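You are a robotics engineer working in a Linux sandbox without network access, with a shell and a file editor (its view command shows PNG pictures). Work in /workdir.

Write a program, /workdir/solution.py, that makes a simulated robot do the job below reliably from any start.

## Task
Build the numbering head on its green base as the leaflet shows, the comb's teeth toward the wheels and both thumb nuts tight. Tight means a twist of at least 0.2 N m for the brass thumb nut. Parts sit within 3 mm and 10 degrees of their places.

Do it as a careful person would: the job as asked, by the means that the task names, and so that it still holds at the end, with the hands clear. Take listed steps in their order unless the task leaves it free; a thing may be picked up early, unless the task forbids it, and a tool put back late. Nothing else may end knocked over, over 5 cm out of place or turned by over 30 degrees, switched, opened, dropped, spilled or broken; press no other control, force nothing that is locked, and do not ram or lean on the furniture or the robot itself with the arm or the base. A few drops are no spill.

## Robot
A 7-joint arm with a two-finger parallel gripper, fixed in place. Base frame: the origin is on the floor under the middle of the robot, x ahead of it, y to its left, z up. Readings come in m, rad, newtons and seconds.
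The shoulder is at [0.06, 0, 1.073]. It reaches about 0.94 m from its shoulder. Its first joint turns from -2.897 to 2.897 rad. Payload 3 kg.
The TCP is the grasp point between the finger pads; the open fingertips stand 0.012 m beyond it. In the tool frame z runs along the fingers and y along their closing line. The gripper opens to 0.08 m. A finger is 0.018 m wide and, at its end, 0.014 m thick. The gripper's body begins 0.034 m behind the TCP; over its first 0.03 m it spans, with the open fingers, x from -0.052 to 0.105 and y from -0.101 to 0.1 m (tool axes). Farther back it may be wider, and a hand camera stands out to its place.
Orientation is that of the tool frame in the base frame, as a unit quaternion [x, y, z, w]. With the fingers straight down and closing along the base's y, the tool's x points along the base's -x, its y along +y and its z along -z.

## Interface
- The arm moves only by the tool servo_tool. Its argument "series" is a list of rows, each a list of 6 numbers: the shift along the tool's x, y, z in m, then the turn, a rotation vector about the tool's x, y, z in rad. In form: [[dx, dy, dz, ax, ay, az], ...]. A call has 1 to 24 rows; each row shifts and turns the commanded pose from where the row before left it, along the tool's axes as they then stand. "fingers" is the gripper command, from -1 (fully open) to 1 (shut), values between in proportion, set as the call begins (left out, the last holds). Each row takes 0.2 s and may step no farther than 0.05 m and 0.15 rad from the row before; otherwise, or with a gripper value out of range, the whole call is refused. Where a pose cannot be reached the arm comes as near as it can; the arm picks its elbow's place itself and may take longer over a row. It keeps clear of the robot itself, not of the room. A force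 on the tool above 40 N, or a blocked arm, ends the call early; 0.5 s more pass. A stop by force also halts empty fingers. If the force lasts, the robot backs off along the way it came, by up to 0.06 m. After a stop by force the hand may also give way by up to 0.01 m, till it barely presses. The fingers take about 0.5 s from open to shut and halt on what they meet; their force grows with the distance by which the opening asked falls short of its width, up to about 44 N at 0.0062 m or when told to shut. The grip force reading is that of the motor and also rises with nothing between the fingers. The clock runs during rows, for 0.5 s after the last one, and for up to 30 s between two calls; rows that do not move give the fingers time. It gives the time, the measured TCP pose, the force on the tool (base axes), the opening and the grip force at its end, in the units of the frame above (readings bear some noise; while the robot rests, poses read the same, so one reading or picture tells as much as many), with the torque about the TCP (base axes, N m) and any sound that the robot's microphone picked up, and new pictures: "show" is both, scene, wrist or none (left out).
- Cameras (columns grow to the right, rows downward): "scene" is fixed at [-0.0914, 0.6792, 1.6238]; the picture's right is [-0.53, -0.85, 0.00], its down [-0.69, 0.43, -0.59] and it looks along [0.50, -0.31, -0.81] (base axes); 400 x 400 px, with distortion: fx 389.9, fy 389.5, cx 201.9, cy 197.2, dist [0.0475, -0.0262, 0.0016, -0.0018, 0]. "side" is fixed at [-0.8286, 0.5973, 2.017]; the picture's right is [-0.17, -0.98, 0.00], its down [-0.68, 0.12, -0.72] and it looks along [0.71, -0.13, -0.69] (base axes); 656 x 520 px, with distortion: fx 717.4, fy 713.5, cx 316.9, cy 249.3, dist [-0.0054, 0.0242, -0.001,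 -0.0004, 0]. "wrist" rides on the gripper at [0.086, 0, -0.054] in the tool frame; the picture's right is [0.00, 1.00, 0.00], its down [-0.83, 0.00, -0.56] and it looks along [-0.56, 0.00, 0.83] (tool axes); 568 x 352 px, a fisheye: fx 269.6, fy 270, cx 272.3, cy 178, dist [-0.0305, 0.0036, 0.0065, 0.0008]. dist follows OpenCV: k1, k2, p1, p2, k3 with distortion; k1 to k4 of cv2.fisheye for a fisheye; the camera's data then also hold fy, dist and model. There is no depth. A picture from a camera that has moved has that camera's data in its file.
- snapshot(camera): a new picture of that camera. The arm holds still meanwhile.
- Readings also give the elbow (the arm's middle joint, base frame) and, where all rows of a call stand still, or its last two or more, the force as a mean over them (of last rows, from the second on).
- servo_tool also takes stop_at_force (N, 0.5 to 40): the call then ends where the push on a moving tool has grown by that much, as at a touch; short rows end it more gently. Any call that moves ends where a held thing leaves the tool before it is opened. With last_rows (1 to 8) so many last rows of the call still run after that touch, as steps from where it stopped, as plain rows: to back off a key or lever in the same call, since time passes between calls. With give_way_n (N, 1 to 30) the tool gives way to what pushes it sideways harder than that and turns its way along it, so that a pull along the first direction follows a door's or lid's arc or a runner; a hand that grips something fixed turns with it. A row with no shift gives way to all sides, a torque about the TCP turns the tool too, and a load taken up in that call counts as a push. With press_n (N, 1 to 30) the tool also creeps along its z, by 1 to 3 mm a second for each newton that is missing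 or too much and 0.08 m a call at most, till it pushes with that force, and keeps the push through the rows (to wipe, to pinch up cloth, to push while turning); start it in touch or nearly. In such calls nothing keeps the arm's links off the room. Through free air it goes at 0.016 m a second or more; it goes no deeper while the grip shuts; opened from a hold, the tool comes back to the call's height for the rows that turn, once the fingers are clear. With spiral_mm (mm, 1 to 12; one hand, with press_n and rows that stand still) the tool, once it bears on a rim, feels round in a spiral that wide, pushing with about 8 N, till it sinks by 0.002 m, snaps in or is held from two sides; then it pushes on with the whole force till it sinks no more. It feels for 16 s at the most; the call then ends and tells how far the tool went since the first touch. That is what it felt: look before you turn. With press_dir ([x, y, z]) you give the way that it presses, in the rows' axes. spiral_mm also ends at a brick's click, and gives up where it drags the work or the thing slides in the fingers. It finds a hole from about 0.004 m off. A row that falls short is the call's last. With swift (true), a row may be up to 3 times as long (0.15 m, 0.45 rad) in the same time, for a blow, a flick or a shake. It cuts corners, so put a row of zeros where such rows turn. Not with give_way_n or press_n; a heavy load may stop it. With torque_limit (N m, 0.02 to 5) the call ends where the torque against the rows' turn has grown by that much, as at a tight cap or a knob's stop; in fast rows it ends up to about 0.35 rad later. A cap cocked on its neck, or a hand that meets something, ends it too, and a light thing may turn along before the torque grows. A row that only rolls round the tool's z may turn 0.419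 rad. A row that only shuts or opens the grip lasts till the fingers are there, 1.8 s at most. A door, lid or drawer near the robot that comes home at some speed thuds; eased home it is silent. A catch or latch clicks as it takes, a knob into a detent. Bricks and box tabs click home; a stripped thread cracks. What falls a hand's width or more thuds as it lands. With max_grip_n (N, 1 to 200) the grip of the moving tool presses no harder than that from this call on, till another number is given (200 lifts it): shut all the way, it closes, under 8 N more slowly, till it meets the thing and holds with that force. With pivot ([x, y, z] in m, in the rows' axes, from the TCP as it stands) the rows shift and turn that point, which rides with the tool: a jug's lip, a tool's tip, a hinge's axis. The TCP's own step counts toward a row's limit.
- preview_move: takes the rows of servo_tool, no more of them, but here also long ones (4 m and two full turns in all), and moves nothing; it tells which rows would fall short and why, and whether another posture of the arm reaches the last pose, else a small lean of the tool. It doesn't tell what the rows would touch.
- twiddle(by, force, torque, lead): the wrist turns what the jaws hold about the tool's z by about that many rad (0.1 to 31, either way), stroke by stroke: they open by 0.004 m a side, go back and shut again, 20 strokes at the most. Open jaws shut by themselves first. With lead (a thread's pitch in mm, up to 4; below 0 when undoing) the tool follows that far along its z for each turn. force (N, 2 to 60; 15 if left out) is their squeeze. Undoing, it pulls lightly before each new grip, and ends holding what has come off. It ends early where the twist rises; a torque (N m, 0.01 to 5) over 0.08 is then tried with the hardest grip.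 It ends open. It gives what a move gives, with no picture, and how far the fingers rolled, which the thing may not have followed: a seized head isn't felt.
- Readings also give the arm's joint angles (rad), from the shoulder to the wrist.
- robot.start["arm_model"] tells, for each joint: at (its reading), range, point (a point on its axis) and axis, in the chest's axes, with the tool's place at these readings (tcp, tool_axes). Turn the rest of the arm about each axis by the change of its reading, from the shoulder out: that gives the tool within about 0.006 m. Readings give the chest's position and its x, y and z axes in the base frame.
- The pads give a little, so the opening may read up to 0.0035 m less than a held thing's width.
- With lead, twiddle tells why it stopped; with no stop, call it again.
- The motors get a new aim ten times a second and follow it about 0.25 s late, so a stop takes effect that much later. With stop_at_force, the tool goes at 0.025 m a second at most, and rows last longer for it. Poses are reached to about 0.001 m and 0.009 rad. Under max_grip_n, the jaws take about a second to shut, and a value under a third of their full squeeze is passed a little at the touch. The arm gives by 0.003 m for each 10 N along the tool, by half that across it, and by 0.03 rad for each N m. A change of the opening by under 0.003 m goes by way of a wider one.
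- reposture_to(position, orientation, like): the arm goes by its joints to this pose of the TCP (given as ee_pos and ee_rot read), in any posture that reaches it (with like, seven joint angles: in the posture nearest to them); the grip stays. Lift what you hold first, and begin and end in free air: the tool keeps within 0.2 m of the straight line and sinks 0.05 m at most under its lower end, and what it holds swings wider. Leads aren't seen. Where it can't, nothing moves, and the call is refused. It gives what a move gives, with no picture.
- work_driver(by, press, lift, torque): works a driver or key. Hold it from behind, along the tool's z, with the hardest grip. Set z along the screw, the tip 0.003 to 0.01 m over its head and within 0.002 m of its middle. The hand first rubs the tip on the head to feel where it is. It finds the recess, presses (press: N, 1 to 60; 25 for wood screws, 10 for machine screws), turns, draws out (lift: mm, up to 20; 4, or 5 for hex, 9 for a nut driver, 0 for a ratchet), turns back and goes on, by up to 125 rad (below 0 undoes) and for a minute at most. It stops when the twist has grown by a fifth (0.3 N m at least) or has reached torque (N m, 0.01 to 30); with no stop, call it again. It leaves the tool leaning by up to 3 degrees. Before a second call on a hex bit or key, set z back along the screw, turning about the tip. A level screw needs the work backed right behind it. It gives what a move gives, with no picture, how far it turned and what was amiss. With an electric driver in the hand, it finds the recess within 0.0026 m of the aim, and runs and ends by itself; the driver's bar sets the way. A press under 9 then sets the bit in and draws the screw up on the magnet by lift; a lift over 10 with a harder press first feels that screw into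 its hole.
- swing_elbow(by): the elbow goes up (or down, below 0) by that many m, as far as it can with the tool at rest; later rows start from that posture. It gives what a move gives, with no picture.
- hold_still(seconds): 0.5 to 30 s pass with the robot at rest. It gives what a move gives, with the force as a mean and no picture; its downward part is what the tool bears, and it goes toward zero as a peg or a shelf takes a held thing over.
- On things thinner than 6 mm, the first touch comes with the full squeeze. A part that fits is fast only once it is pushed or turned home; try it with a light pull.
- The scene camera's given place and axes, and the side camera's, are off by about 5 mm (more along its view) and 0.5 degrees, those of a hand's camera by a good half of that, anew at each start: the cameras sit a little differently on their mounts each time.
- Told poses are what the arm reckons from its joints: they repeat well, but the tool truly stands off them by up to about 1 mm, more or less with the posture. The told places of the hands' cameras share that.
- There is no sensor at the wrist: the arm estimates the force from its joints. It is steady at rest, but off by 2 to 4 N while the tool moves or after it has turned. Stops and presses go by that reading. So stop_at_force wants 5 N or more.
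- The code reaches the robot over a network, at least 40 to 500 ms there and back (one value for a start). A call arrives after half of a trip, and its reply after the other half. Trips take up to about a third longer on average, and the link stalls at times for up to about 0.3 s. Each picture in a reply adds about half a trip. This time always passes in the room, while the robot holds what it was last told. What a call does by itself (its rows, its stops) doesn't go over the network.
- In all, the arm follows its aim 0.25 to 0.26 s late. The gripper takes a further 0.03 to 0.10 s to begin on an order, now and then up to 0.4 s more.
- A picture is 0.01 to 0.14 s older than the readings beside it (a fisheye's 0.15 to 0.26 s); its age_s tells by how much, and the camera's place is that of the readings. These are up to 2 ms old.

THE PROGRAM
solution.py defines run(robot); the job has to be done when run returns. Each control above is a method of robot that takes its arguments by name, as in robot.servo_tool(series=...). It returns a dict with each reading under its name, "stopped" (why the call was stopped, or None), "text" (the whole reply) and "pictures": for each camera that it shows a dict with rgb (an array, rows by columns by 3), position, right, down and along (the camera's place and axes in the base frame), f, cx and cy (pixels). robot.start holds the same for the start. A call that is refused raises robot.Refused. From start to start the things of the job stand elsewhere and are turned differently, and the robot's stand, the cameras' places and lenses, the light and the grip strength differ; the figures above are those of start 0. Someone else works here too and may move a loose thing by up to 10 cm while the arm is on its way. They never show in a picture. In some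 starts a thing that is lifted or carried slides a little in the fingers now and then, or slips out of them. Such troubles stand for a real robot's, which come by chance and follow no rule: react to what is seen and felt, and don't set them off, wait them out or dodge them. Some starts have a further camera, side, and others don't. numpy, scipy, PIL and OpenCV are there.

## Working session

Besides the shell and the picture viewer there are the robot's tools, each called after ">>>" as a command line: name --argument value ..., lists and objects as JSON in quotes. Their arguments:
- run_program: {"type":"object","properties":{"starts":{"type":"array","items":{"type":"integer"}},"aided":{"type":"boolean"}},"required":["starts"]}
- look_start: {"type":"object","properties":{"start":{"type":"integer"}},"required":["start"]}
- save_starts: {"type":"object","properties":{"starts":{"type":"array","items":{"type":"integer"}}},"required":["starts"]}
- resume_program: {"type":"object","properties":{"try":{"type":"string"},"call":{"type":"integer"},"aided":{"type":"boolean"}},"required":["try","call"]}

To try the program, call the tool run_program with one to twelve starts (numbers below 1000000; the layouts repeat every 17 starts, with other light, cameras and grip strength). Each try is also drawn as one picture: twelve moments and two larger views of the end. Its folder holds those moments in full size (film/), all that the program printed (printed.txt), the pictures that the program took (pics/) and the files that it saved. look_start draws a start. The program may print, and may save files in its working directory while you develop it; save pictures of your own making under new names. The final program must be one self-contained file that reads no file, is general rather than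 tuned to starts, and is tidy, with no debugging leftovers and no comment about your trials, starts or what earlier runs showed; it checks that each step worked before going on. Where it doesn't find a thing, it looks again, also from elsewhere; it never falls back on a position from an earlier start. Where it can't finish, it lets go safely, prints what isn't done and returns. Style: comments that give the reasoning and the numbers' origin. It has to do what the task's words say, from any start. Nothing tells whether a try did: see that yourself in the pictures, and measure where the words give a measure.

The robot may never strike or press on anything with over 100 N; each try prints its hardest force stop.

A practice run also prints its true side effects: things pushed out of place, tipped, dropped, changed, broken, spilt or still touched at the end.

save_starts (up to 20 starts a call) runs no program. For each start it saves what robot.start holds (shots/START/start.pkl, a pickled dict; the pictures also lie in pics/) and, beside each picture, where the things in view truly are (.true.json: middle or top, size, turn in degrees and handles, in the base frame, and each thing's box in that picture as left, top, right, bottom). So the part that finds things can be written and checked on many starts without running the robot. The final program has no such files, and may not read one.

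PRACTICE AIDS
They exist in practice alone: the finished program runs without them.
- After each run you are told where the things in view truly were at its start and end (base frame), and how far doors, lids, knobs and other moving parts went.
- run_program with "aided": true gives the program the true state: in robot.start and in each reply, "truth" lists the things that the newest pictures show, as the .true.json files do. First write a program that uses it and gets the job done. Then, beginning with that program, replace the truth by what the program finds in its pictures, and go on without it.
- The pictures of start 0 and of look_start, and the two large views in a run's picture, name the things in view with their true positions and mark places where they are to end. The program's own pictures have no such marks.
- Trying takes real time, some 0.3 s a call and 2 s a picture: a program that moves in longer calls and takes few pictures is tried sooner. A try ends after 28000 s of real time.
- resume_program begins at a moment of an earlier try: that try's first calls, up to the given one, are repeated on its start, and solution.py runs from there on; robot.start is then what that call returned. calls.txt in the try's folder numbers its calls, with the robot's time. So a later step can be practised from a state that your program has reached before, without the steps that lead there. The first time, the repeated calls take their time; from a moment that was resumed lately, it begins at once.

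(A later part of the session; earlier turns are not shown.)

View /workdir/view/all0.png

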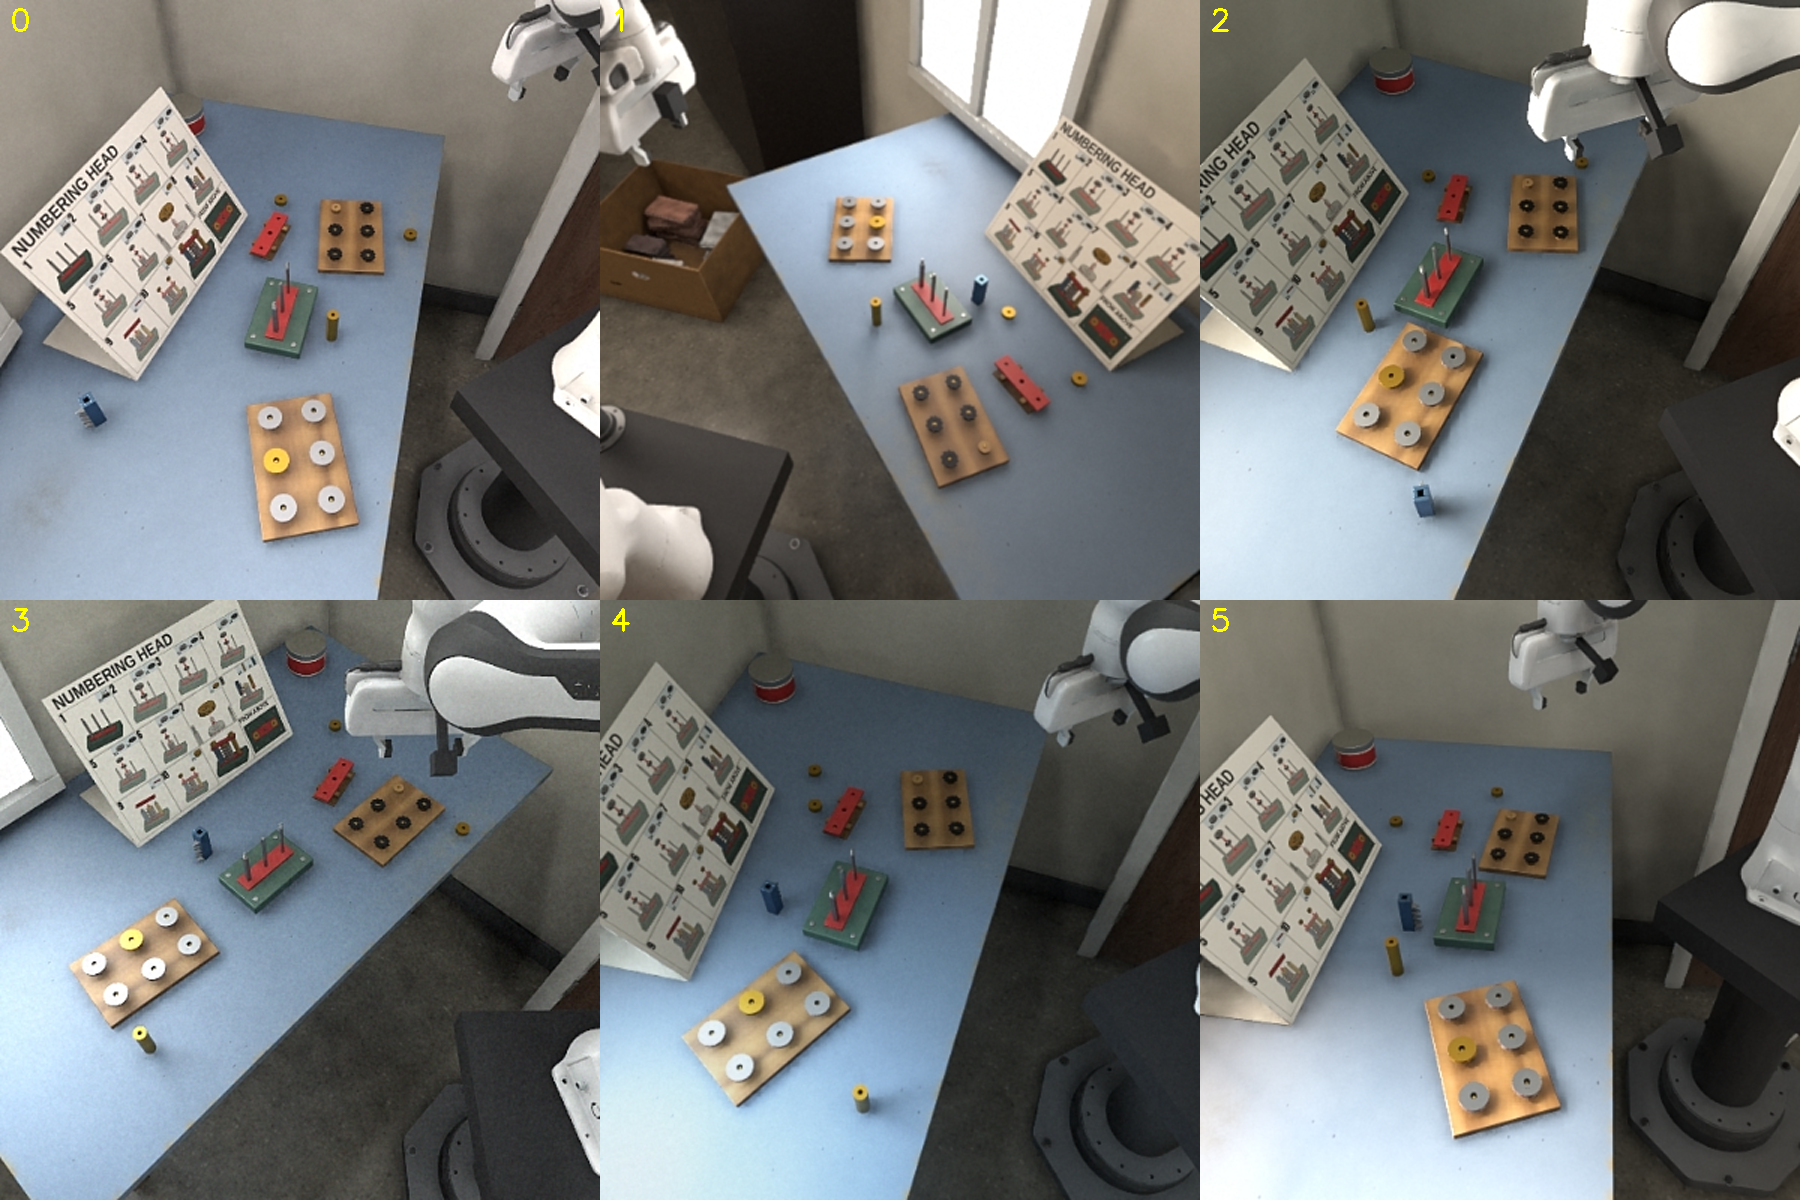

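View /workdir/view/all1.png

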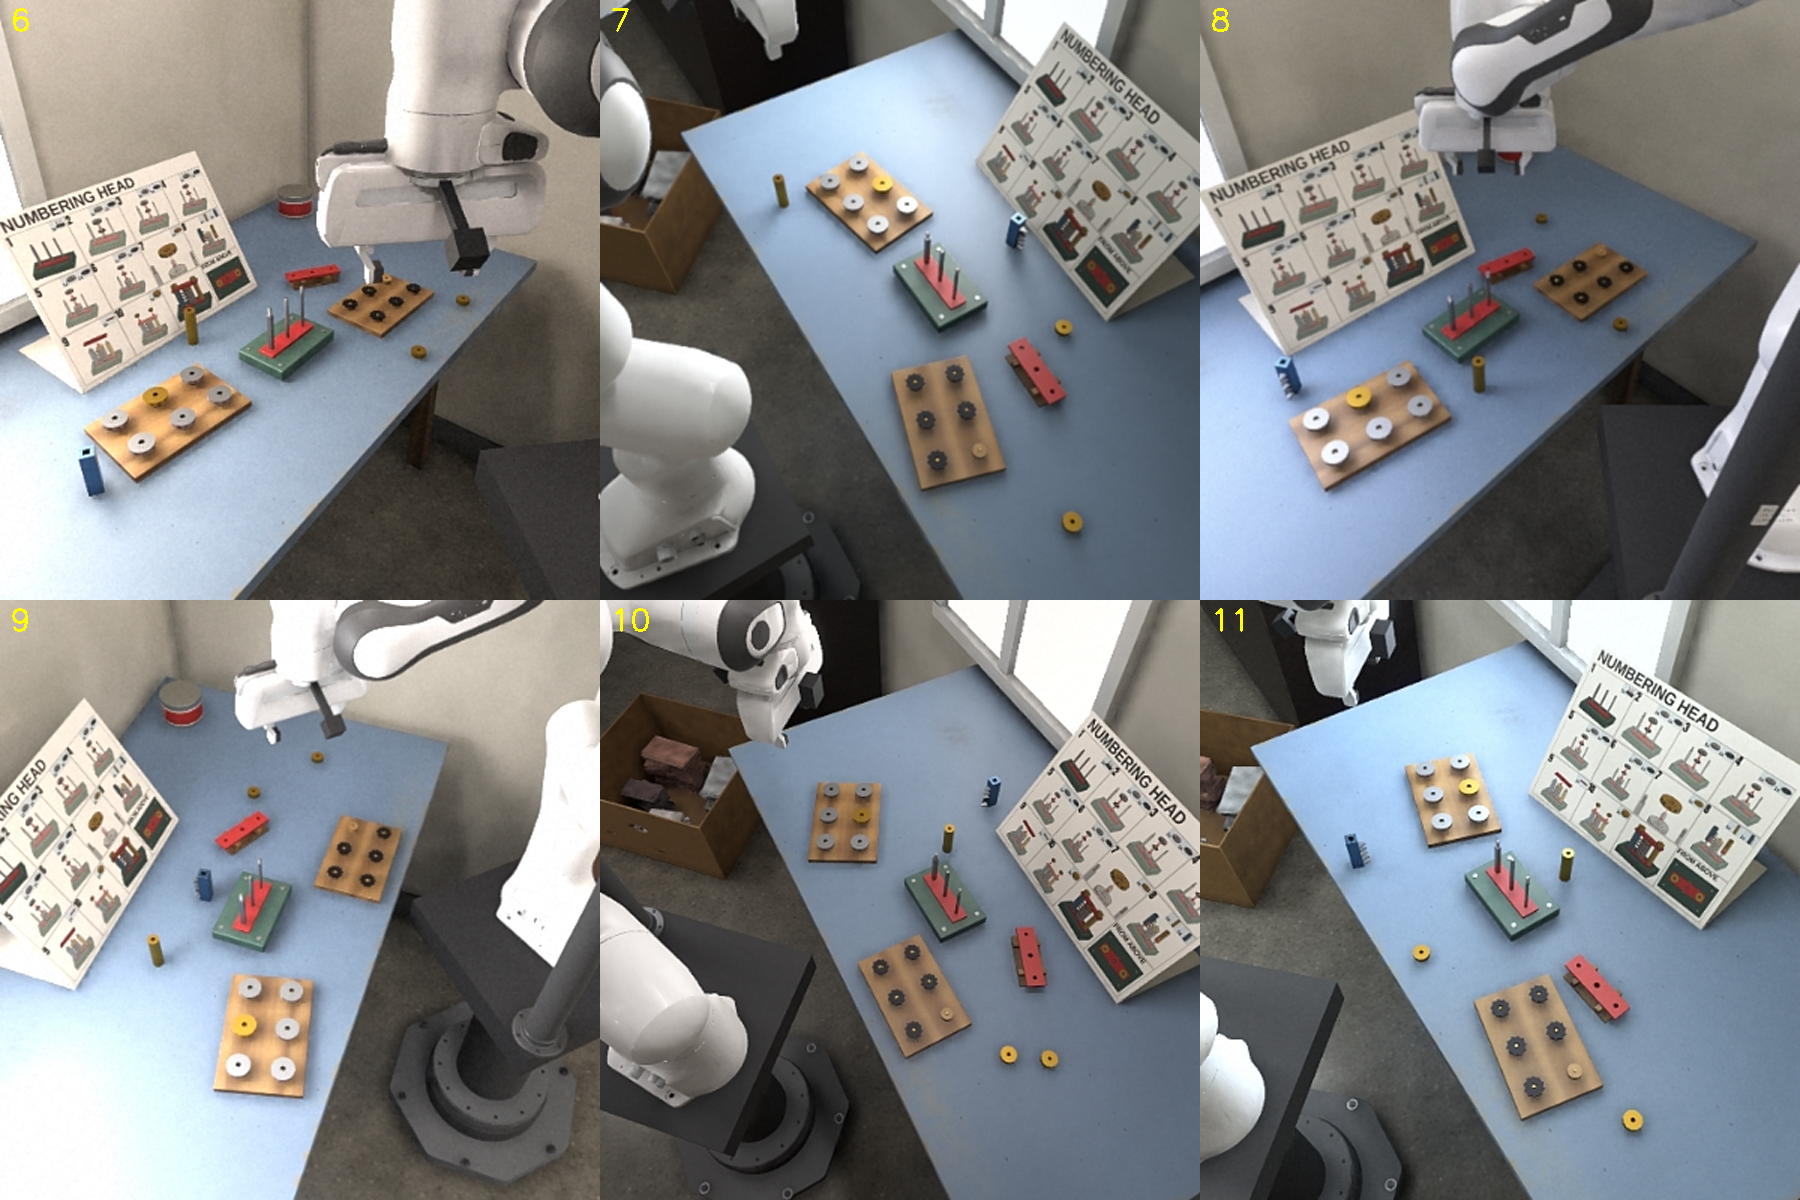

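View /workdir/view/all2.png

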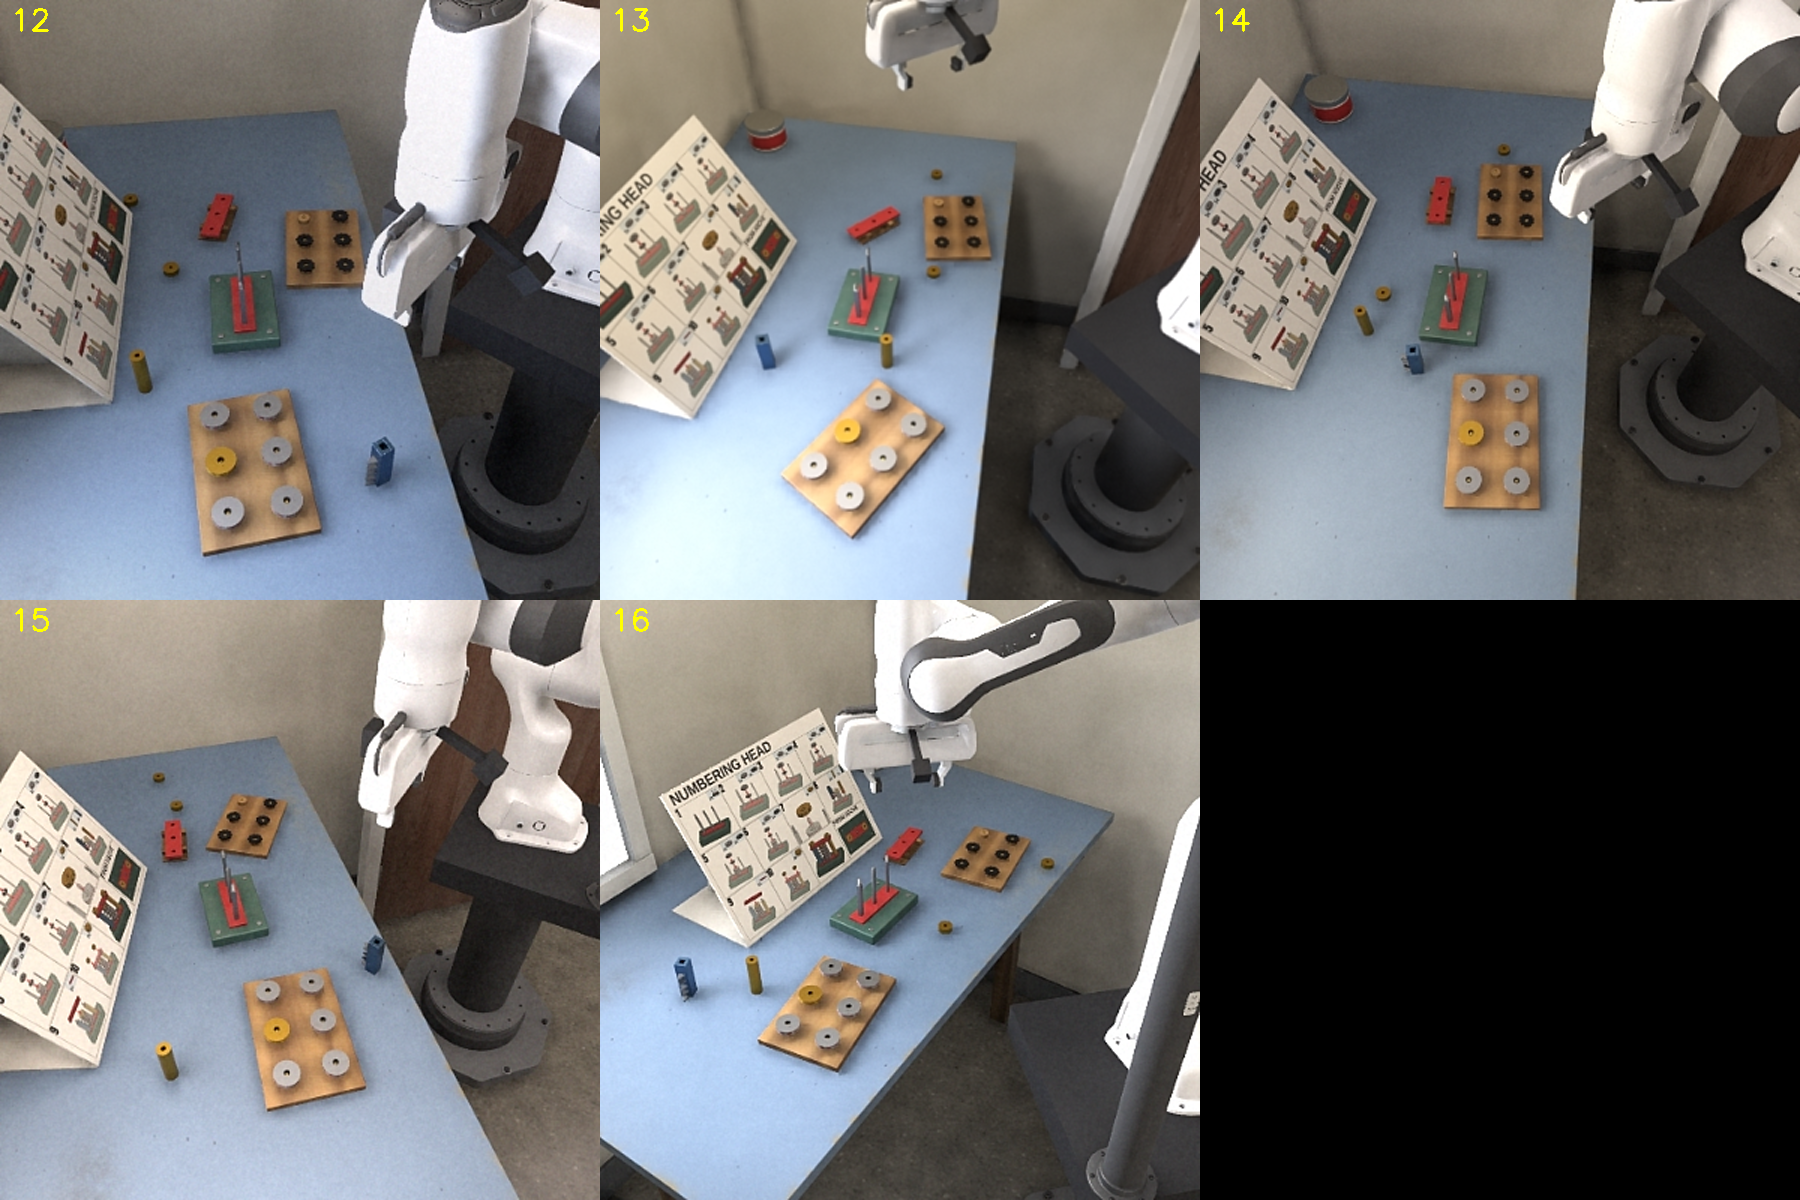

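```bash
cd /workdir; python3 -c "
import json,pickle,numpy as np
for s in range(17):
    st=pickle.load(open(f'shots/{s}/start.pkl','rb'))
    d=json.load(open(f'shots/{s}/pics/000_scene.true.json'))['things']
    print(s,'ee',st['ee_pos'],st['ee_rot'],'chest',st['chest position'],'sh',st['arm_model']['point'][0], 'cam',st['pictures']['scene']['position'], {k:(v['rgb'].shape[:2],v['f']) for k,v in st['pictures'].items()})
    by={}
    for t in d: by.setdefault(t['name'],[]).append(t)
    o=''
    for n,l in by.items():
        if 'ratchet' in n or 'steel' in n: o+=f' {n[:7]} n={len(l)} {np.mean([t[\"centre\"] for t in l],0).round(3)}'
        else: o+=' '+n[:11]+' '+' '.join(str(t['centre'])+str(t['yaw']) for t in l)
    print('    ',o)
"
```

```text
0 ee [0.3914, -0.0386, 1.1067] [0.0, 1.0, -0.001, 0.0] chest [-0.0, -0.0, 1.073] sh [0.06, 0.0, 0.0] cam [-0.0914  0.6792  1.6238] {'scene': ((400, 400), 389.9), 'wrist': ((352, 568), 269.6), 'side': ((520, 656), 717.4)}
      black r n=5 [0.526 0.176 0.763] steel n n=5 [0.19  0.501 0.765] brass lette [0.206, 0.54, 0.765]-22.0 blue pawl c [0.425, 0.75, 0.775]95.0 brass sleev [0.361, 0.338, 0.775]53.0 red top pla [0.619, 0.317, 0.759]-53.0 brass thumb [0.478, 0.072, 0.747]-31.0 [0.698, 0.245, 0.747]-7.0
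1 ee [-0.0724, 0.4798, 1.1391] [0.001, 1.0, 0.001, 0.0] chest [0.0002, 0.0001, 1.0729] sh [0.06, 0.0, 0.0] cam [ 0.4263 -0.0554  1.5764] {'scene': ((400, 400), 336.6), 'wrist': ((352, 568), 269.6), 'side': ((520, 656), 628.8)}
      black r n=5 [0.407 0.34  0.763] steel n n=5 [0.115 0.759 0.765] brass lette [0.155, 0.769, 0.765]-76.0 blue pawl c [0.423, 0.623, 0.775]56.0 brass sleev [0.231, 0.51, 0.775]-111.0 red top pla [0.528, 0.437, 0.759]-42.0 brass thumb [0.631, 0.477, 0.747]-35.0 [0.486, 0.596, 0.747]133.0
2 ee [0.355, 0.27, 1.1315] [0.001, 1.0, 0.001, 0.0] chest [-0.0001, 0.0, 1.073] sh [0.06, 0.0, 0.0] cam [-0.116   0.5888  1.591 ] {'scene': ((400, 400), 403.5), 'wrist': ((352, 568), 269.6), 'side': ((520, 656), 717.4)}
      black r n=5 [0.588 0.227 0.763] steel n n=5 [0.325 0.563 0.765] brass lette [0.356, 0.592, 0.765]-47.0 blue pawl c [0.159, 0.6, 0.775]-13.0 brass sleev [0.474, 0.602, 0.775]5.0 red top pla [0.692, 0.376, 0.759]-32.0 brass thumb [0.775, 0.402, 0.747]156.0 [0.695, 0.101, 0.747]21.0
3 ee [0.3687, 0.3156, 1.1268] [0.0, 1.0, 0.0, 0.0] chest [0.0001, -0.0, 1.073] sh [0.06, 0.0, 0.0] cam [-0.1842  0.4712  1.679 ] {'scene': ((400, 400), 401.3), 'wrist': ((352, 568), 269.6), 'side': ((520, 656), 717.4)}
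      black r n=5 [0.545 0.301 0.763] steel n n=5 [0.258 0.734 0.765] brass lette [0.291, 0.761, 0.765]-51.0 blue pawl c [0.48, 0.657, 0.775]142.0 brass sleev [0.113, 0.714, 0.775]-13.0 red top pla [0.653, 0.401, 0.759]-29.0 brass thumb [0.528, 0.158, 0.747]-17.0 [0.818, 0.392, 0.747]-128.0
4 ee [0.4121, 0.1256, 1.0432] [0.0, 1.0, 0.0, 0.0] chest [-0.0, 0.0001, 1.073] sh [0.06, 0.0, 0.0] cam [-0.0742  0.6655  1.6283] {'scene': ((400, 400), 404.5), 'wrist': ((352, 568), 269.6), 'side': ((520, 656), 589.3)}
      black r n=5 [0.587 0.259 0.763] steel n n=5 [0.326 0.689 0.765] brass lette [0.366, 0.701, 0.765]-73.0 blue pawl c [0.529, 0.607, 0.775]-51.0 brass sleev [0.159, 0.612, 0.775]44.0 red top pla [0.662, 0.423, 0.759]-47.0 brass thumb [0.707, 0.465, 0.747]163.0 [0.793, 0.431, 0.747]75.0
5 ee [0.4248, 0.2334, 1.0336] [0.0, 1.0, 0.0, 0.0] chest [-0.0, -0.0, 1.0729] sh [0.06, 0.0, 0.0] cam [-0.2681  0.8783  1.4589] {'scene': ((400, 400), 385.4), 'wrist': ((352, 568), 269.6), 'side': ((520, 656), 717.4)}
      black r n=5 [0.425 0.312 0.763] steel n n=5 [0.097 0.629 0.765] brass lette [0.113, 0.668, 0.765]-22.0 blue pawl c [0.374, 0.592, 0.775]-128.0 brass sleev [0.305, 0.662, 0.775]134.0 red top pla [0.551, 0.405, 0.759]-45.0 brass thumb [0.605, 0.241, 0.747]39.0 [0.646, 0.469, 0.747]-171.0
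6 ee [0.0724, 0.3674, 1.1075] [0.0, 1.0, 0.0, 0.0] chest [0.0001, 0.0, 1.0732] sh [0.06, 0.0, 0.0] cam [-0.4033  0.5455  1.3872] {'scene': ((400, 400), 394.9), 'wrist': ((352, 568), 269.6), 'side': ((520, 656), 541.0)}
      black r n=5 [0.545 0.268 0.763] steel n n=5 [0.284 0.657 0.765] brass lette [0.317, 0.684, 0.765]-51.0 blue pawl c [0.175, 0.754, 0.775]12.0 brass sleev [0.485, 0.633, 0.775]87.0 red top pla [0.673, 0.386, 0.759]-78.0 brass thumb [0.54, 0.102, 0.747]-176.0 [0.389, 0.239, 0.747]159.0
7 ee [0.3981, 0.3924, 1.1384] [0.0, 1.0, 0.0, 0.0] chest [-0.0001, -0.0, 1.073] sh [0.06, 0.0, 0.0] cam [ 0.147  -0.4001  1.7038] {'scene': ((400, 400), 444.8), 'wrist': ((352, 568), 269.6), 'side': ((520, 656), 717.4)}
      black r n=5 [ 0.412 -0.074  0.763] steel n n=5 [0.526 0.357 0.765] brass lette [0.568, 0.365, 0.765]-80.0 blue pawl c [0.711, 0.131, 0.775]-77.0 brass sleev [0.394, 0.438, 0.775]-171.0 red top pla [0.579, -0.097, 0.759]-94.0 brass thumb [0.669, -0.055, 0.747]-89.0 [0.48, -0.306, 0.747]-1.0
8 ee [0.396, 0.3955, 1.0386] [0.0, 1.0, 0.0, 0.0] chest [-0.0001, 0.0002, 1.073] sh [0.06, 0.0, 0.0] cam [-0.4042  0.375   1.54  ] {'scene': ((400, 400), 400.5), 'wrist': ((352, 568), 269.6), 'side': ((520, 656), 717.4)}
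      black r n=5 [0.442 0.207 0.763] steel n n=5 [0.125 0.575 0.765] brass lette [0.16, 0.599, 0.765]-55.0 blue pawl c [0.19, 0.717, 0.775]170.0 brass sleev [0.196, 0.412, 0.775]-3.0 red top pla [0.492, 0.366, 0.759]-59.0 brass thumb [0.333, 0.162, 0.747]-82.0 [0.649, 0.29, 0.747]77.0
9 ee [0.2856, 0.3926, 1.1268] [-0.001, 1.0, -0.001, 0.001] chest [0.0, 0.0, 1.0731] sh [0.06, 0.0, 0.0] cam [-0.5159  0.7927  1.8486] {'scene': ((400, 400), 504.0), 'wrist': ((352, 568), 269.6), 'side': ((520, 656), 590.1)}
      black r n=5 [0.282 0.263 0.763] steel n n=5 [0.022 0.573 0.765] brass lette [0.044, 0.609, 0.765]-31.0 blue pawl c [0.339, 0.567, 0.775]52.0 brass sleev [0.236, 0.691, 0.775]-90.0 red top pla [0.449, 0.441, 0.759]-72.0 brass thumb [0.587, 0.205, 0.747]-144.0 [0.546, 0.374, 0.747]-109.0
10 ee [0.0823, 0.4545, 1.0692] [0.001, 1.0, 0.001, -0.001] chest [-0.0001, -0.0002, 1.073] sh [0.06, 0.0, 0.0] cam [ 0.4498 -0.1466  1.6605] {'scene': ((400, 400), 362.4), 'wrist': ((352, 568), 269.6), 'side': ((520, 656), 588.3)}
      black r n=5 [0.35  0.202 0.763] steel n n=5 [0.107 0.523 0.765] brass lette [0.148, 0.535, 0.765]-74.0 blue pawl c [0.391, 0.67, 0.775]-137.0 brass sleev [0.338, 0.523, 0.775]-47.0 red top pla [0.546, 0.324, 0.759]-69.0 brass thumb [0.611, 0.155, 0.747]-98.0 [0.546, 0.141, 0.747]80.0
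11 ee [0.1559, 0.5374, 1.0798] [0.0, 1.0, 0.0, 0.0] chest [0.0, 0.0001, 1.0731] sh [0.06, 0.0, 0.0] cam [ 0.504  -0.1884  1.6579] {'scene': ((400, 400), 428.2), 'wrist': ((352, 568), 269.6), 'side': ((520, 656), 608.0)}
      black r n=5 [0.477 0.186 0.763] steel n n=5 [0.238 0.628 0.765] brass lette [0.275, 0.648, 0.765]-62.0 blue pawl c [0.124, 0.449, 0.775]27.0 brass sleev [0.486, 0.495, 0.775]135.0 red top pla [0.567, 0.284, 0.759]-41.0 brass thumb [0.282, 0.288, 0.747]-147.0 [0.641, 0.094, 0.747]57.0
12 ee [0.079, 0.4869, 1.0385] [0.0, 1.0, 0.0, 0.0] chest [-0.0002, 0.0001, 1.0729] sh [0.06, 0.0, 0.0] cam [-0.1342  0.9583  1.5206] {'scene': ((400, 400), 463.5), 'wrist': ((352, 568), 269.6), 'side': ((520, 656), 683.2)}
      black r n=5 [0.384 0.235 0.763] steel n n=5 [0.214 0.621 0.765] brass lette [0.241, 0.653, 0.765]-41.0 blue pawl c [0.083, 0.544, 0.775]69.0 brass sleev [0.418, 0.619, 0.775]-16.0 red top pla [0.589, 0.285, 0.759]-61.0 brass thumb [0.56, 0.43, 0.747]33.0 [0.754, 0.341, 0.747]45.0
13 ee [0.4377, 0.3404, 1.1351] [0.0, 1.0, 0.0, 0.0] chest [-0.0001, 0.0001, 1.0731] sh [0.06, 0.0, 0.0] cam [-0.199   0.8161  1.5353] {'scene': ((400, 400), 378.7), 'wrist': ((352, 568), 269.6), 'side': ((520, 656), 717.4)}
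      black r n=5 [0.471 0.232 0.763] steel n n=5 [0.152 0.645 0.765] brass lette [0.192, 0.658, 0.765]-73.0 blue pawl c [0.393, 0.697, 0.775]-22.0 brass sleev [0.276, 0.534, 0.775]62.0 red top pla [0.58, 0.37, 0.759]-84.0 brass thumb [0.649, 0.158, 0.747]-124.0 [0.402, 0.347, 0.747]69.0
14 ee [0.1741, 0.4046, 1.0628] [0.0, 1.0, -0.001, 0.0] chest [0.0002, 0.0002, 1.0729] sh [0.06, 0.0, 0.0] cam [-0.1313  0.8273  1.6164] {'scene': ((400, 400), 378.8), 'wrist': ((352, 568), 269.6), 'side': ((520, 656), 558.7)}
      black r n=5 [0.453 0.341 0.763] steel n n=5 [0.094 0.657 0.765] brass lette [0.121, 0.689, 0.765]-39.0 blue pawl c [0.276, 0.695, 0.775]56.0 brass sleev [0.386, 0.718, 0.775]-151.0 red top pla [0.546, 0.454, 0.759]-42.0 brass thumb [0.43, 0.659, 0.747]146.0 [0.585, 0.262, 0.747]161.0
15 ee [0.1587, 0.5314, 1.0908] [0.0, 1.0, 0.0, 0.0] chest [-0.0, -0.0002, 1.0732] sh [0.06, 0.0, 0.0] cam [-0.0028  1.087   1.4752] {'scene': ((400, 400), 369.8), 'wrist': ((352, 568), 269.6), 'side': ((520, 656), 717.4)}
      black r n=5 [0.538 0.317 0.763] steel n n=5 [0.204 0.694 0.765] brass lette [0.235, 0.722, 0.765]-48.0 blue pawl c [0.168, 0.53, 0.775]-9.0 brass sleev [0.34, 0.84, 0.775]-153.0 red top pla [0.648, 0.434, 0.759]-51.0 brass thumb [0.826, 0.26, 0.747]-76.0 [0.721, 0.33, 0.747]-121.0
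16 ee [0.3296, 0.356, 1.0827] [0.0, 1.0, 0.0, -0.002] chest [0.0002, -0.0, 1.0731] sh [0.06, 0.0, 0.0] cam [-0.6632  0.5626  1.6566] {'scene': ((400, 400), 507.7), 'wrist': ((352, 568), 269.6), 'side': ((520, 656), 717.4)}
      black r n=5 [0.557 0.138 0.763] steel n n=5 [0.202 0.501 0.765] brass lette [0.227, 0.535, 0.765]-36.0 blue pawl c [0.292, 0.734, 0.775]159.0 brass sleev [0.28, 0.622, 0.775]-99.0 red top pla [0.638, 0.298, 0.759]-37.0 brass thumb [0.367, 0.276, 0.747]-60.0 [0.521, 0.023, 0.747]29.0
```

>>> look_start --start 11

```text
t: 0.0
ee_pos: [0.1559, 0.5374, 1.0798]
ee_rot: [0.0, 1.0, 0.0, 0.0]
wrist_force: [0.0, 0.0, 0.0]
torque: [0.0, 0.0, 0.0]
opening: 0.08
grip_force: 0.1
joint angles: [1.391, -0.012, 0.003, 2.059, 0.0, 1.093, 1.395]
elbow: [0.0741, 0.0779, 1.39]
chest position: [0.0, 0.0001, 1.0731]
chest axes: [[1.0, -0.0002, 0.0], [0.0002, 1.0, 0.0], [0.0, 0.0, 1.0]]
pictures: runs/002_start11/pics/000_scene.png, runs/002_start11/pics/000_wrist.png, runs/002_start11/pics/000_side.png
```

View /workdir/runs/002_start11/pics/000_wrist.png

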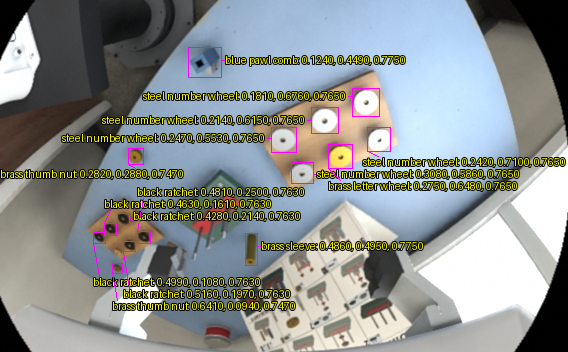

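```bash
cd /workdir; python3 -c "
import cv2, numpy as np
ims=[]
for s in range(17):
    im=cv2.imread(f'shots/{s}/pics/000_wrist.png')
    cv2.putText(im,str(s),(10,30),0,1,(0,255,255),2)
    ims.append(im)
ims.append(ims[0]*0)
cv2.imwrite('view/allw0.png',np.vstack([np.hstack(ims[i:i+3]) for i in range(0,9,3)]))
cv2.imwrite('view/allw1.png',np.vstack([np.hstack(ims[i:i+3]) for i in range(9,18,3)]))
"
```

```text
(no output)
```

View /workdir/view/allw0.png

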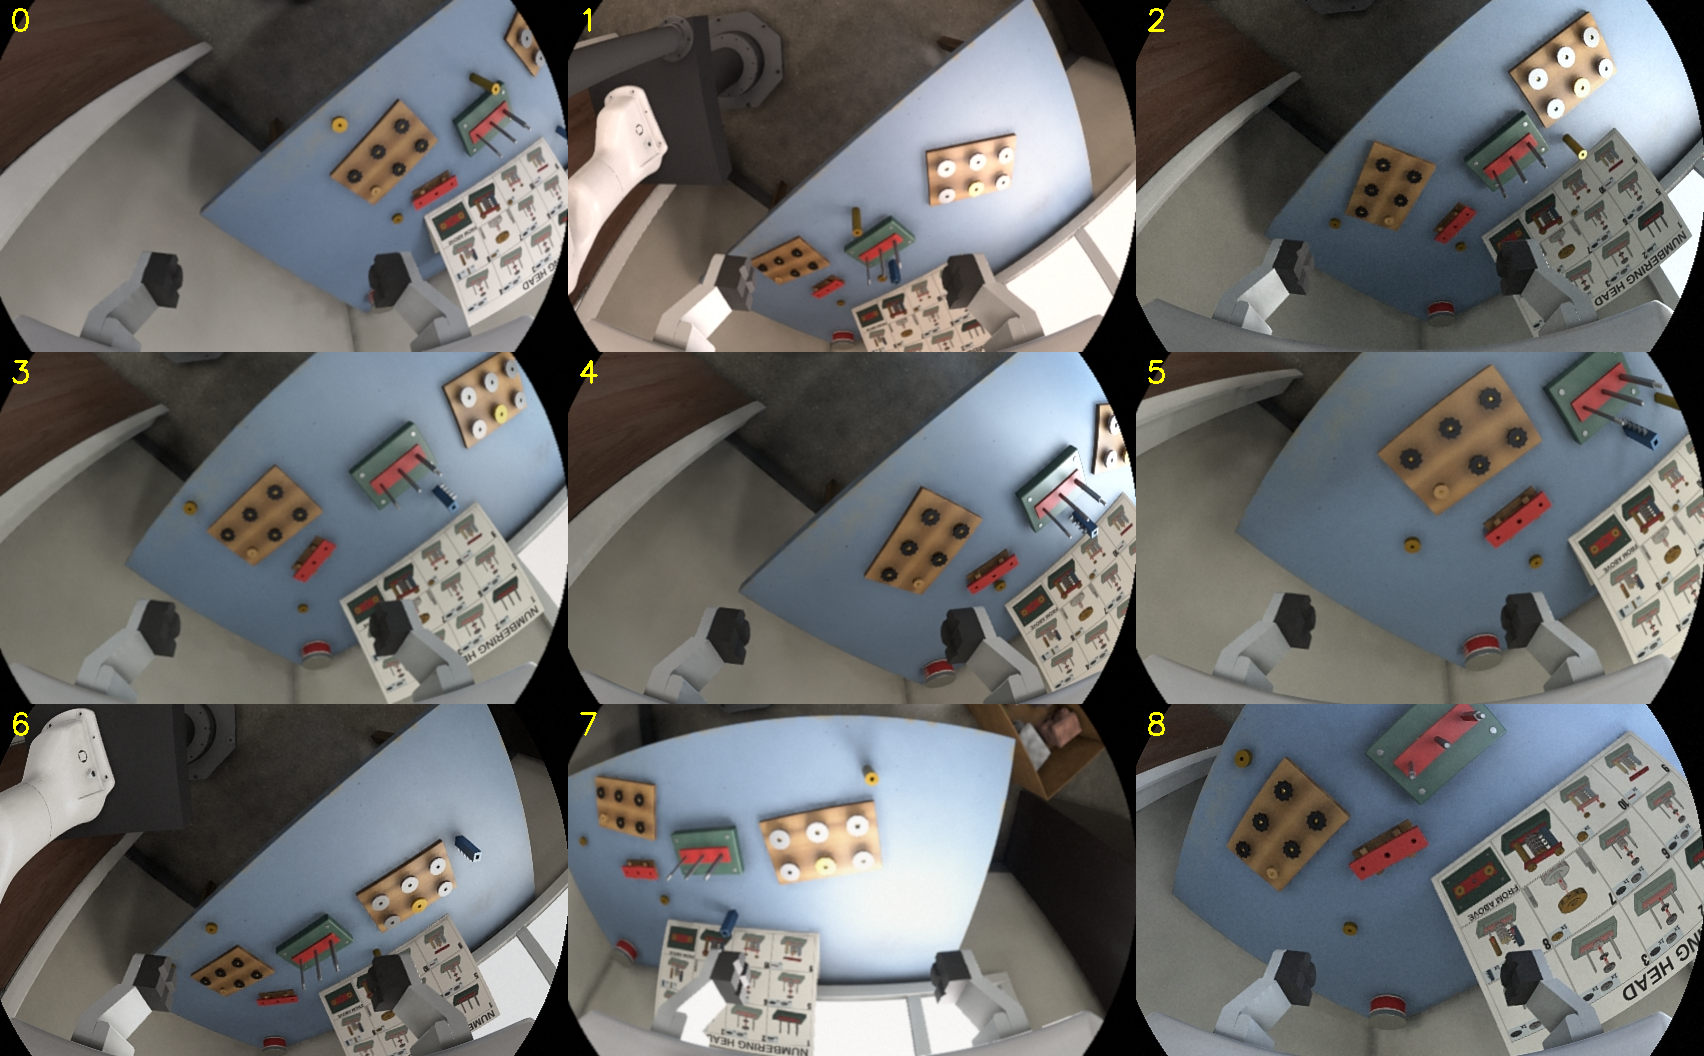

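```bash
cd /workdir; cat > geo.py <<'EOF'
import numpy as np, cv2, pickle, json
from scipy.spatial.transform import Rotation as Rot
def axes(c): return np.array([c['right'],c['down'],c['along']],float)
def project(c,P):
    P=np.asarray(P,float); q=(P-np.asarray(c['position']))@axes(c).T
    d=c['dist']
    if c['model']=='fisheye':
        r=np.hypot(q[...,0],q[...,1]); th=np.arctan2(r,q[...,2]); t2=th*th
        s=th*(1+t2*(d[0]+t2*(d[1]+t2*(d[2]+t2*d[3]))))/np.maximum(r,1e-12)
        x,y=q[...,0]*s,q[...,1]*s
    else:
        a,b=q[...,0]/q[...,2],q[...,1]/q[...,2]; r2=a*a+b*b
        k=1+r2*(d[0]+r2*(d[1]+r2*d[4]))
        x=a*k+2*d[2]*a*b+d[3]*(r2+2*a*a); y=b*k+d[2]*(r2+2*b*b)+2*d[3]*a*b
    return np.stack([c['f']*x+c['cx'],c['fy']*y+c['cy']],-1)
def rays(c,uv):
    uv=np.asarray(uv,float); d=c['dist']
    x=(uv[...,0]-c['cx'])/c['f']; y=(uv[...,1]-c['cy'])/c['fy']
    if c['model']=='fisheye':
        rd=np.hypot(x,y); th=rd.copy()
        for _ in range(12):
            t2=th*th; th=rd/(1+t2*(d[0]+t2*(d[1]+t2*(d[2]+t2*d[3]))))
        s=np.sin(th)/np.maximum(rd,1e-12); q=np.stack([x*s,y*s,np.cos(th)],-1)
    else:
        a,b=x.copy(),y.copy()
        for _ in range(12):
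            r2=a*a+b*b; k=1+r2*(d[0]+r2*(d[1]+r2*d[4]))
            a,b=(x-2*d[2]*a*b-d[3]*(r2+2*a*a))/k,(y-d[2]*(r2+2*b*b)-2*d[3]*a*b)/k
        q=np.stack([a,b,np.ones_like(a)],-1); q/=np.linalg.norm(q,axis=-1,keepdims=True)
    return q@axes(c)
def onplane(c,uv,z):
    r=rays(c,uv); p=np.asarray(c['position']); return p+r*((z-p[2])/r[...,2])[...,None]
def tri(obs):
    A=np.zeros((3,3));b=np.zeros(3)
    for c,uv in obs:
        r=rays(c,uv); M=np.eye(3)-np.outer(r,r); A+=M; b+=M@np.asarray(c['position'])
    return np.linalg.solve(A,b)
def start(s): return pickle.load(open(f'/workdir/shots/{s}/start.pkl','rb'))
EOF
python3 -c "
from geo import *
st=start(0); P=st['pictures']
f=lambda u:(np.array(u)+.5)/2.5-.5
for n,a,b in [('TL',(0,418),(372,393)),('TR',(268,146),(698,225)),('BR',(411,356),(800,478)),('BL',(229,633),(503,668)),('foot',(73,572),(390,579)),
  ('p1',(456,503),(748,593)),('p2',(467,470),(776,571)),('p3',(479,436),(800,545)),('f1',(460,551),(751,657)),('f2',(470,519),(776,632)),('f3',(480,488),(800,608)),('c',(408,572),(694,660)),('c',(499,588),(775,700)),('c',(529,477),(857,613))]:
    print(n,tri([(P['scene'],f(a)),(P['side'],f(b))]).round(4))
for s in range(17):
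    st=start(s); c=st['pictures']['wrist']; R=Rot.from_quat(st['ee_rot']).as_matrix()
    print(s,c['f'],c['fy'],c['cx'],c['cy'],c['dist'],(R.T@(c['position']-st['ee_pos'])).round(4),(axes(c)@R).round(4).ravel(),c['age_s'])
"
```

```text
TL [0.5505 0.7471 1.0321]
TR [0.8185 0.4092 1.0072]
BR [0.703  0.322  0.7445]
BL [0.4423 0.6648 0.7653]
foot [0.587  0.7712 0.7714]
p1 [0.3992 0.4272 0.8644]
p2 [0.4348 0.3944 0.8552]
p3 [0.4605 0.3656 0.8626]
f1 [0.3991 0.4262 0.7789]
f2 [0.4285 0.3967 0.7793]
f3 [0.4577 0.3671 0.7798]
c [0.4062 0.4824 0.7772]
c [0.3441 0.4123 0.7714]
c [0.4471 0.3108 0.773 ]
0 269.6 270.0 272.3 178.0 [-0.0305  0.0036  0.0065  0.0008] [ 0.0872  0.0007 -0.0534] [-3.000e-04  1.000e+00  1.200e-03 -8.264e-01  5.000e-04 -5.631e-01
 -5.631e-01 -1.000e-03  8.264e-01] 0.22
1 269.6 270.0 272.3 178.0 [-0.0305  0.0036  0.0065  0.0008] [ 0.0871 -0.0011 -0.0532] [-1.600e-03  1.000e+00  1.500e-03 -8.266e-01 -4.000e-04 -5.627e-01
 -5.627e-01 -2.100e-03  8.266e-01] 0.196
2 269.6 270.0 272.3 178.0 [-0.0305  0.0036  0.0065  0.0008] [ 0.0865  0.0006 -0.0528] [-5.000e-04  1.000e+00 -5.000e-04 -8.285e-01 -7.000e-04 -5.601e-01
 -5.601e-01  3.000e-04  8.285e-01] 0.222
3 269.6 270.0 272.3 178.0 [-0.0305  0.0036  0.0065  0.0008] [ 0.0867  0.0013 -0.0531] [ 7.000e-04  1.000e+00 -1.400e-03 -8.266e-01 -2.000e-04 -5.628e-01
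 -5.628e-01  1.500e-03  8.266e-01] 0.158
4 269.6 270.0 272.3 178.0 [-0.0305  0.0036  0.0065  0.0008] [ 0.0848  0.     -0.0534] [ 7.000e-04  1.000e+00  2.000e-04 -8.279e-01  7.000e-04 -5.609e-01
 -5.609e-01  2.000e-04  8.279e-01] 0.189
5 269.6 270.0 272.3 178.0 [-0.0305  0.0036  0.0065  0.0008] [ 0.0874  0.     -0.0532] [-8.000e-04  1.000e+00  1.000e-04 -8.268e-01 -5.000e-04 -5.624e-01
 -5.624e-01 -6.000e-04  8.268e-01] 0.192
6 269.6 270.0 272.3 178.0 [-0.0305  0.0036  0.0065  0.0008] [ 0.0851  0.0003 -0.0533] [-1.000e-04  1.000e+00 -1.900e-03 -8.268e-01 -1.100e-03 -5.624e-01
 -5.624e-01  1.500e-03  8.268e-01] 0.219
7 269.6 270.0 272.3 178.0 [-0.0305  0.0036  0.0065  0.0008] [ 0.0857  0.0011 -0.0534] [-6.000e-04  1.000e+00 -4.000e-04 -8.266e-01 -7.000e-04 -5.628e-01
 -5.628e-01 -1.000e-04  8.266e-01] 0.178
8 269.6 270.0 272.3 178.0 [-0.0305  0.0036  0.0065  0.0008] [ 0.086   0.0013 -0.0534] [-4.000e-04  1.000e+00  5.000e-04 -8.268e-01 -2.000e-04 -5.625e-01
 -5.625e-01 -6.000e-04  8.268e-01] 0.238
9 269.6 270.0 272.3 178.0 [-0.0305  0.0036  0.0065  0.0008] [ 0.0862 -0.0008 -0.0533] [-1.600e-03  1.000e+00 -9.000e-04 -8.268e-01 -1.800e-03 -5.625e-01
 -5.625e-01 -1.000e-04  8.268e-01] 0.244
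10 269.6 270.0 272.3 178.0 [-0.0305  0.0036  0.0065  0.0008] [ 0.0876  0.0004 -0.0534] [-2.000e-04  1.000e+00  2.600e-03 -8.260e-01  1.300e-03 -5.638e-01
 -5.638e-01 -2.200e-03  8.260e-01] 0.21
11 269.6 270.0 272.3 178.0 [-0.0305  0.0036  0.0065  0.0008] [ 0.0852 -0.0005 -0.0532] [-1.700e-03  1.000e+00 -5.000e-04 -8.268e-01 -1.700e-03 -5.624e-01
 -5.624e-01 -5.000e-04  8.268e-01] 0.169
12 269.6 270.0 272.3 178.0 [-0.0305  0.0036  0.0065  0.0008] [ 0.0865 -0.0013 -0.0531] [ 1.700e-03  1.000e+00 -1.000e-04 -8.274e-01  1.300e-03 -5.616e-01
 -5.616e-01  1.000e-03  8.274e-01] 0.188
13 269.6 270.0 272.3 178.0 [-0.0305  0.0036  0.0065  0.0008] [ 0.0855  0.0013 -0.053 ] [-5.000e-04  1.000e+00 -3.000e-04 -8.268e-01 -7.000e-04 -5.625e-01
 -5.625e-01  0.000e+00  8.268e-01] 0.172
14 269.6 270.0 272.3 178.0 [-0.0305  0.0036  0.0065  0.0008] [ 0.0875  0.0003 -0.0532] [-9.000e-04  1.000e+00 -5.000e-04 -8.276e-01 -1.000e-03 -5.614e-01
 -5.614e-01 -1.000e-04  8.276e-01] 0.163
15 269.6 270.0 272.3 178.0 [-0.0305  0.0036  0.0065  0.0008] [ 0.0872  0.0004 -0.0532] [ 1.000e-04  1.000e+00  0.000e+00 -8.272e-01  1.000e-04 -5.618e-01
 -5.618e-01  1.000e-04  8.272e-01] 0.193
16 269.6 270.0 272.3 178.0 [-0.0305  0.0036  0.0065  0.0008] [ 0.0859 -0.0013 -0.0534] [-1.800e-03  1.000e+00 -4.000e-04 -8.263e-01 -1.800e-03 -5.633e-01
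 -5.633e-01 -7.000e-04  8.263e-01] 0.163
```

```bash
cd /workdir; cat > solution.py <<'EOF'
import numpy as np, pickle, time
from scipy.spatial.transform import Rotation as Rot
CAM=np.array([0.0862,0,-0.0533]); ALONG=np.array([-0.5625,0,0.8268])
def down(yaw):
    return Rot.from_euler('z',yaw).as_matrix()@np.diag([-1.,1,-1])
class Arm:
    def __init__(s,robot):
        s.r=robot; s.last=robot.start; s.shots=[]
    def pose(s): return np.array(s.last['ee_pos']),Rot.from_quat(s.last['ee_rot']).as_matrix()
    def rows(s,p,R,step=0.04,ang=0.13):
        p0,R0=s.pose(); rv=Rot.from_matrix(R0.T@R).as_rotvec()
        n=int(max(1,np.ceil(np.linalg.norm(p-p0)/step),np.ceil(np.linalg.norm(rv)/ang)))
        return [list(map(float,np.r_[(R0@Rot.from_rotvec(rv*i/n).as_matrix()).T@(p-p0)/n,rv/n])) for i in range(n)]
    def go(s,p,R,**k):
        p=np.array(p,float)
        rows=s.rows(p,R)
        for i in range(0,len(rows),24):
            s.last=s.r.servo_tool(series=rows[i:i+24],**k)
        p1,R1=s.pose()
        print('go',p.round(4),'err',((p1-p)*1e3).round(1),Rot.from_matrix(R1@R.T).as_rotvec().round(4),s.last['stopped'],s.last['t'],s.last['joint angles'])
    def snap(s,tag):
        r=s.r.snapshot(camera='wrist')
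        s.shots.append((tag,r,s.last)); pickle.dump(s.shots,open('shots.pkl','wb'))
        return r
def look(target,R,dist):
    return np.array(target)-R@(CAM+ALONG*dist)
def run(robot):
    a=Arm(robot)
    print(robot.start.keys()); print(robot.start.get('truth'))
    TL,TR,BR,BL=map(np.array,([0.5505,0.7471,1.0221],[0.8185,0.4092,1.0172],[0.703,0.322,0.7445],[0.4423,0.6648,0.7453]))
    yaw=np.radians(38)
    R=down(yaw)
    a.go([0.45,0.2,1.05],R)
    print(a.last['text'])
    r=a.snap('a'); print(r.keys()); print(r['text'])
    Rl=R@Rot.from_euler('y',-np.radians(15)).as_matrix()
    for v in (0.25,0.53,0.8):
        for u in ((0.8,0.5,0.2) if v!=0.53 else (0.2,0.5,0.8)):
            T=(TL*(1-u)+TR*u)*(1-v)+(BL*(1-u)+BR*u)*v
            p=look(T,Rl,0.17)
            p[2]=max(p[2],0.93)
            a.go(p,Rl); a.snap(f'leaf{u}_{v}')
    B=np.array([0.4285,0.3967,0.82])
    for y in (38,-10,-52,80,128):
        R=down(np.radians(y))
        a.go(np.r_[B[:2],0.90],R); a.snap(f'base{y}')
    a.go([0.42,0.39,0.95],down(0.6))
    for n,T,z in [('wheel',[0.245,0.449,0.765],0.82),('brass',[0.206,0.54,0.765],0.82),('comb',[0.425,0.75,0.81],0.86),('ratchet',[0.505,0.236,0.763],0.82),('plate',[0.619,0.317,0.759],0.83),('nut',[0.478,0.072,0.75],0.81),('sleeve',[0.361,0.338,0.81],0.89)]:
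        R=down(np.radians(38))
        p=np.array(T)
        if n=='comb': a.go([0.3,0.65,0.95],R)
        a.go(np.r_[p[:2],0.93],R); a.go(np.r_[p[:2],z],R); a.snap(n); a.go(np.r_[p[:2],0.93],R)
        if n=='comb': a.go([0.3,0.65,0.95],R)
EOF
```

```text
(no output)
```

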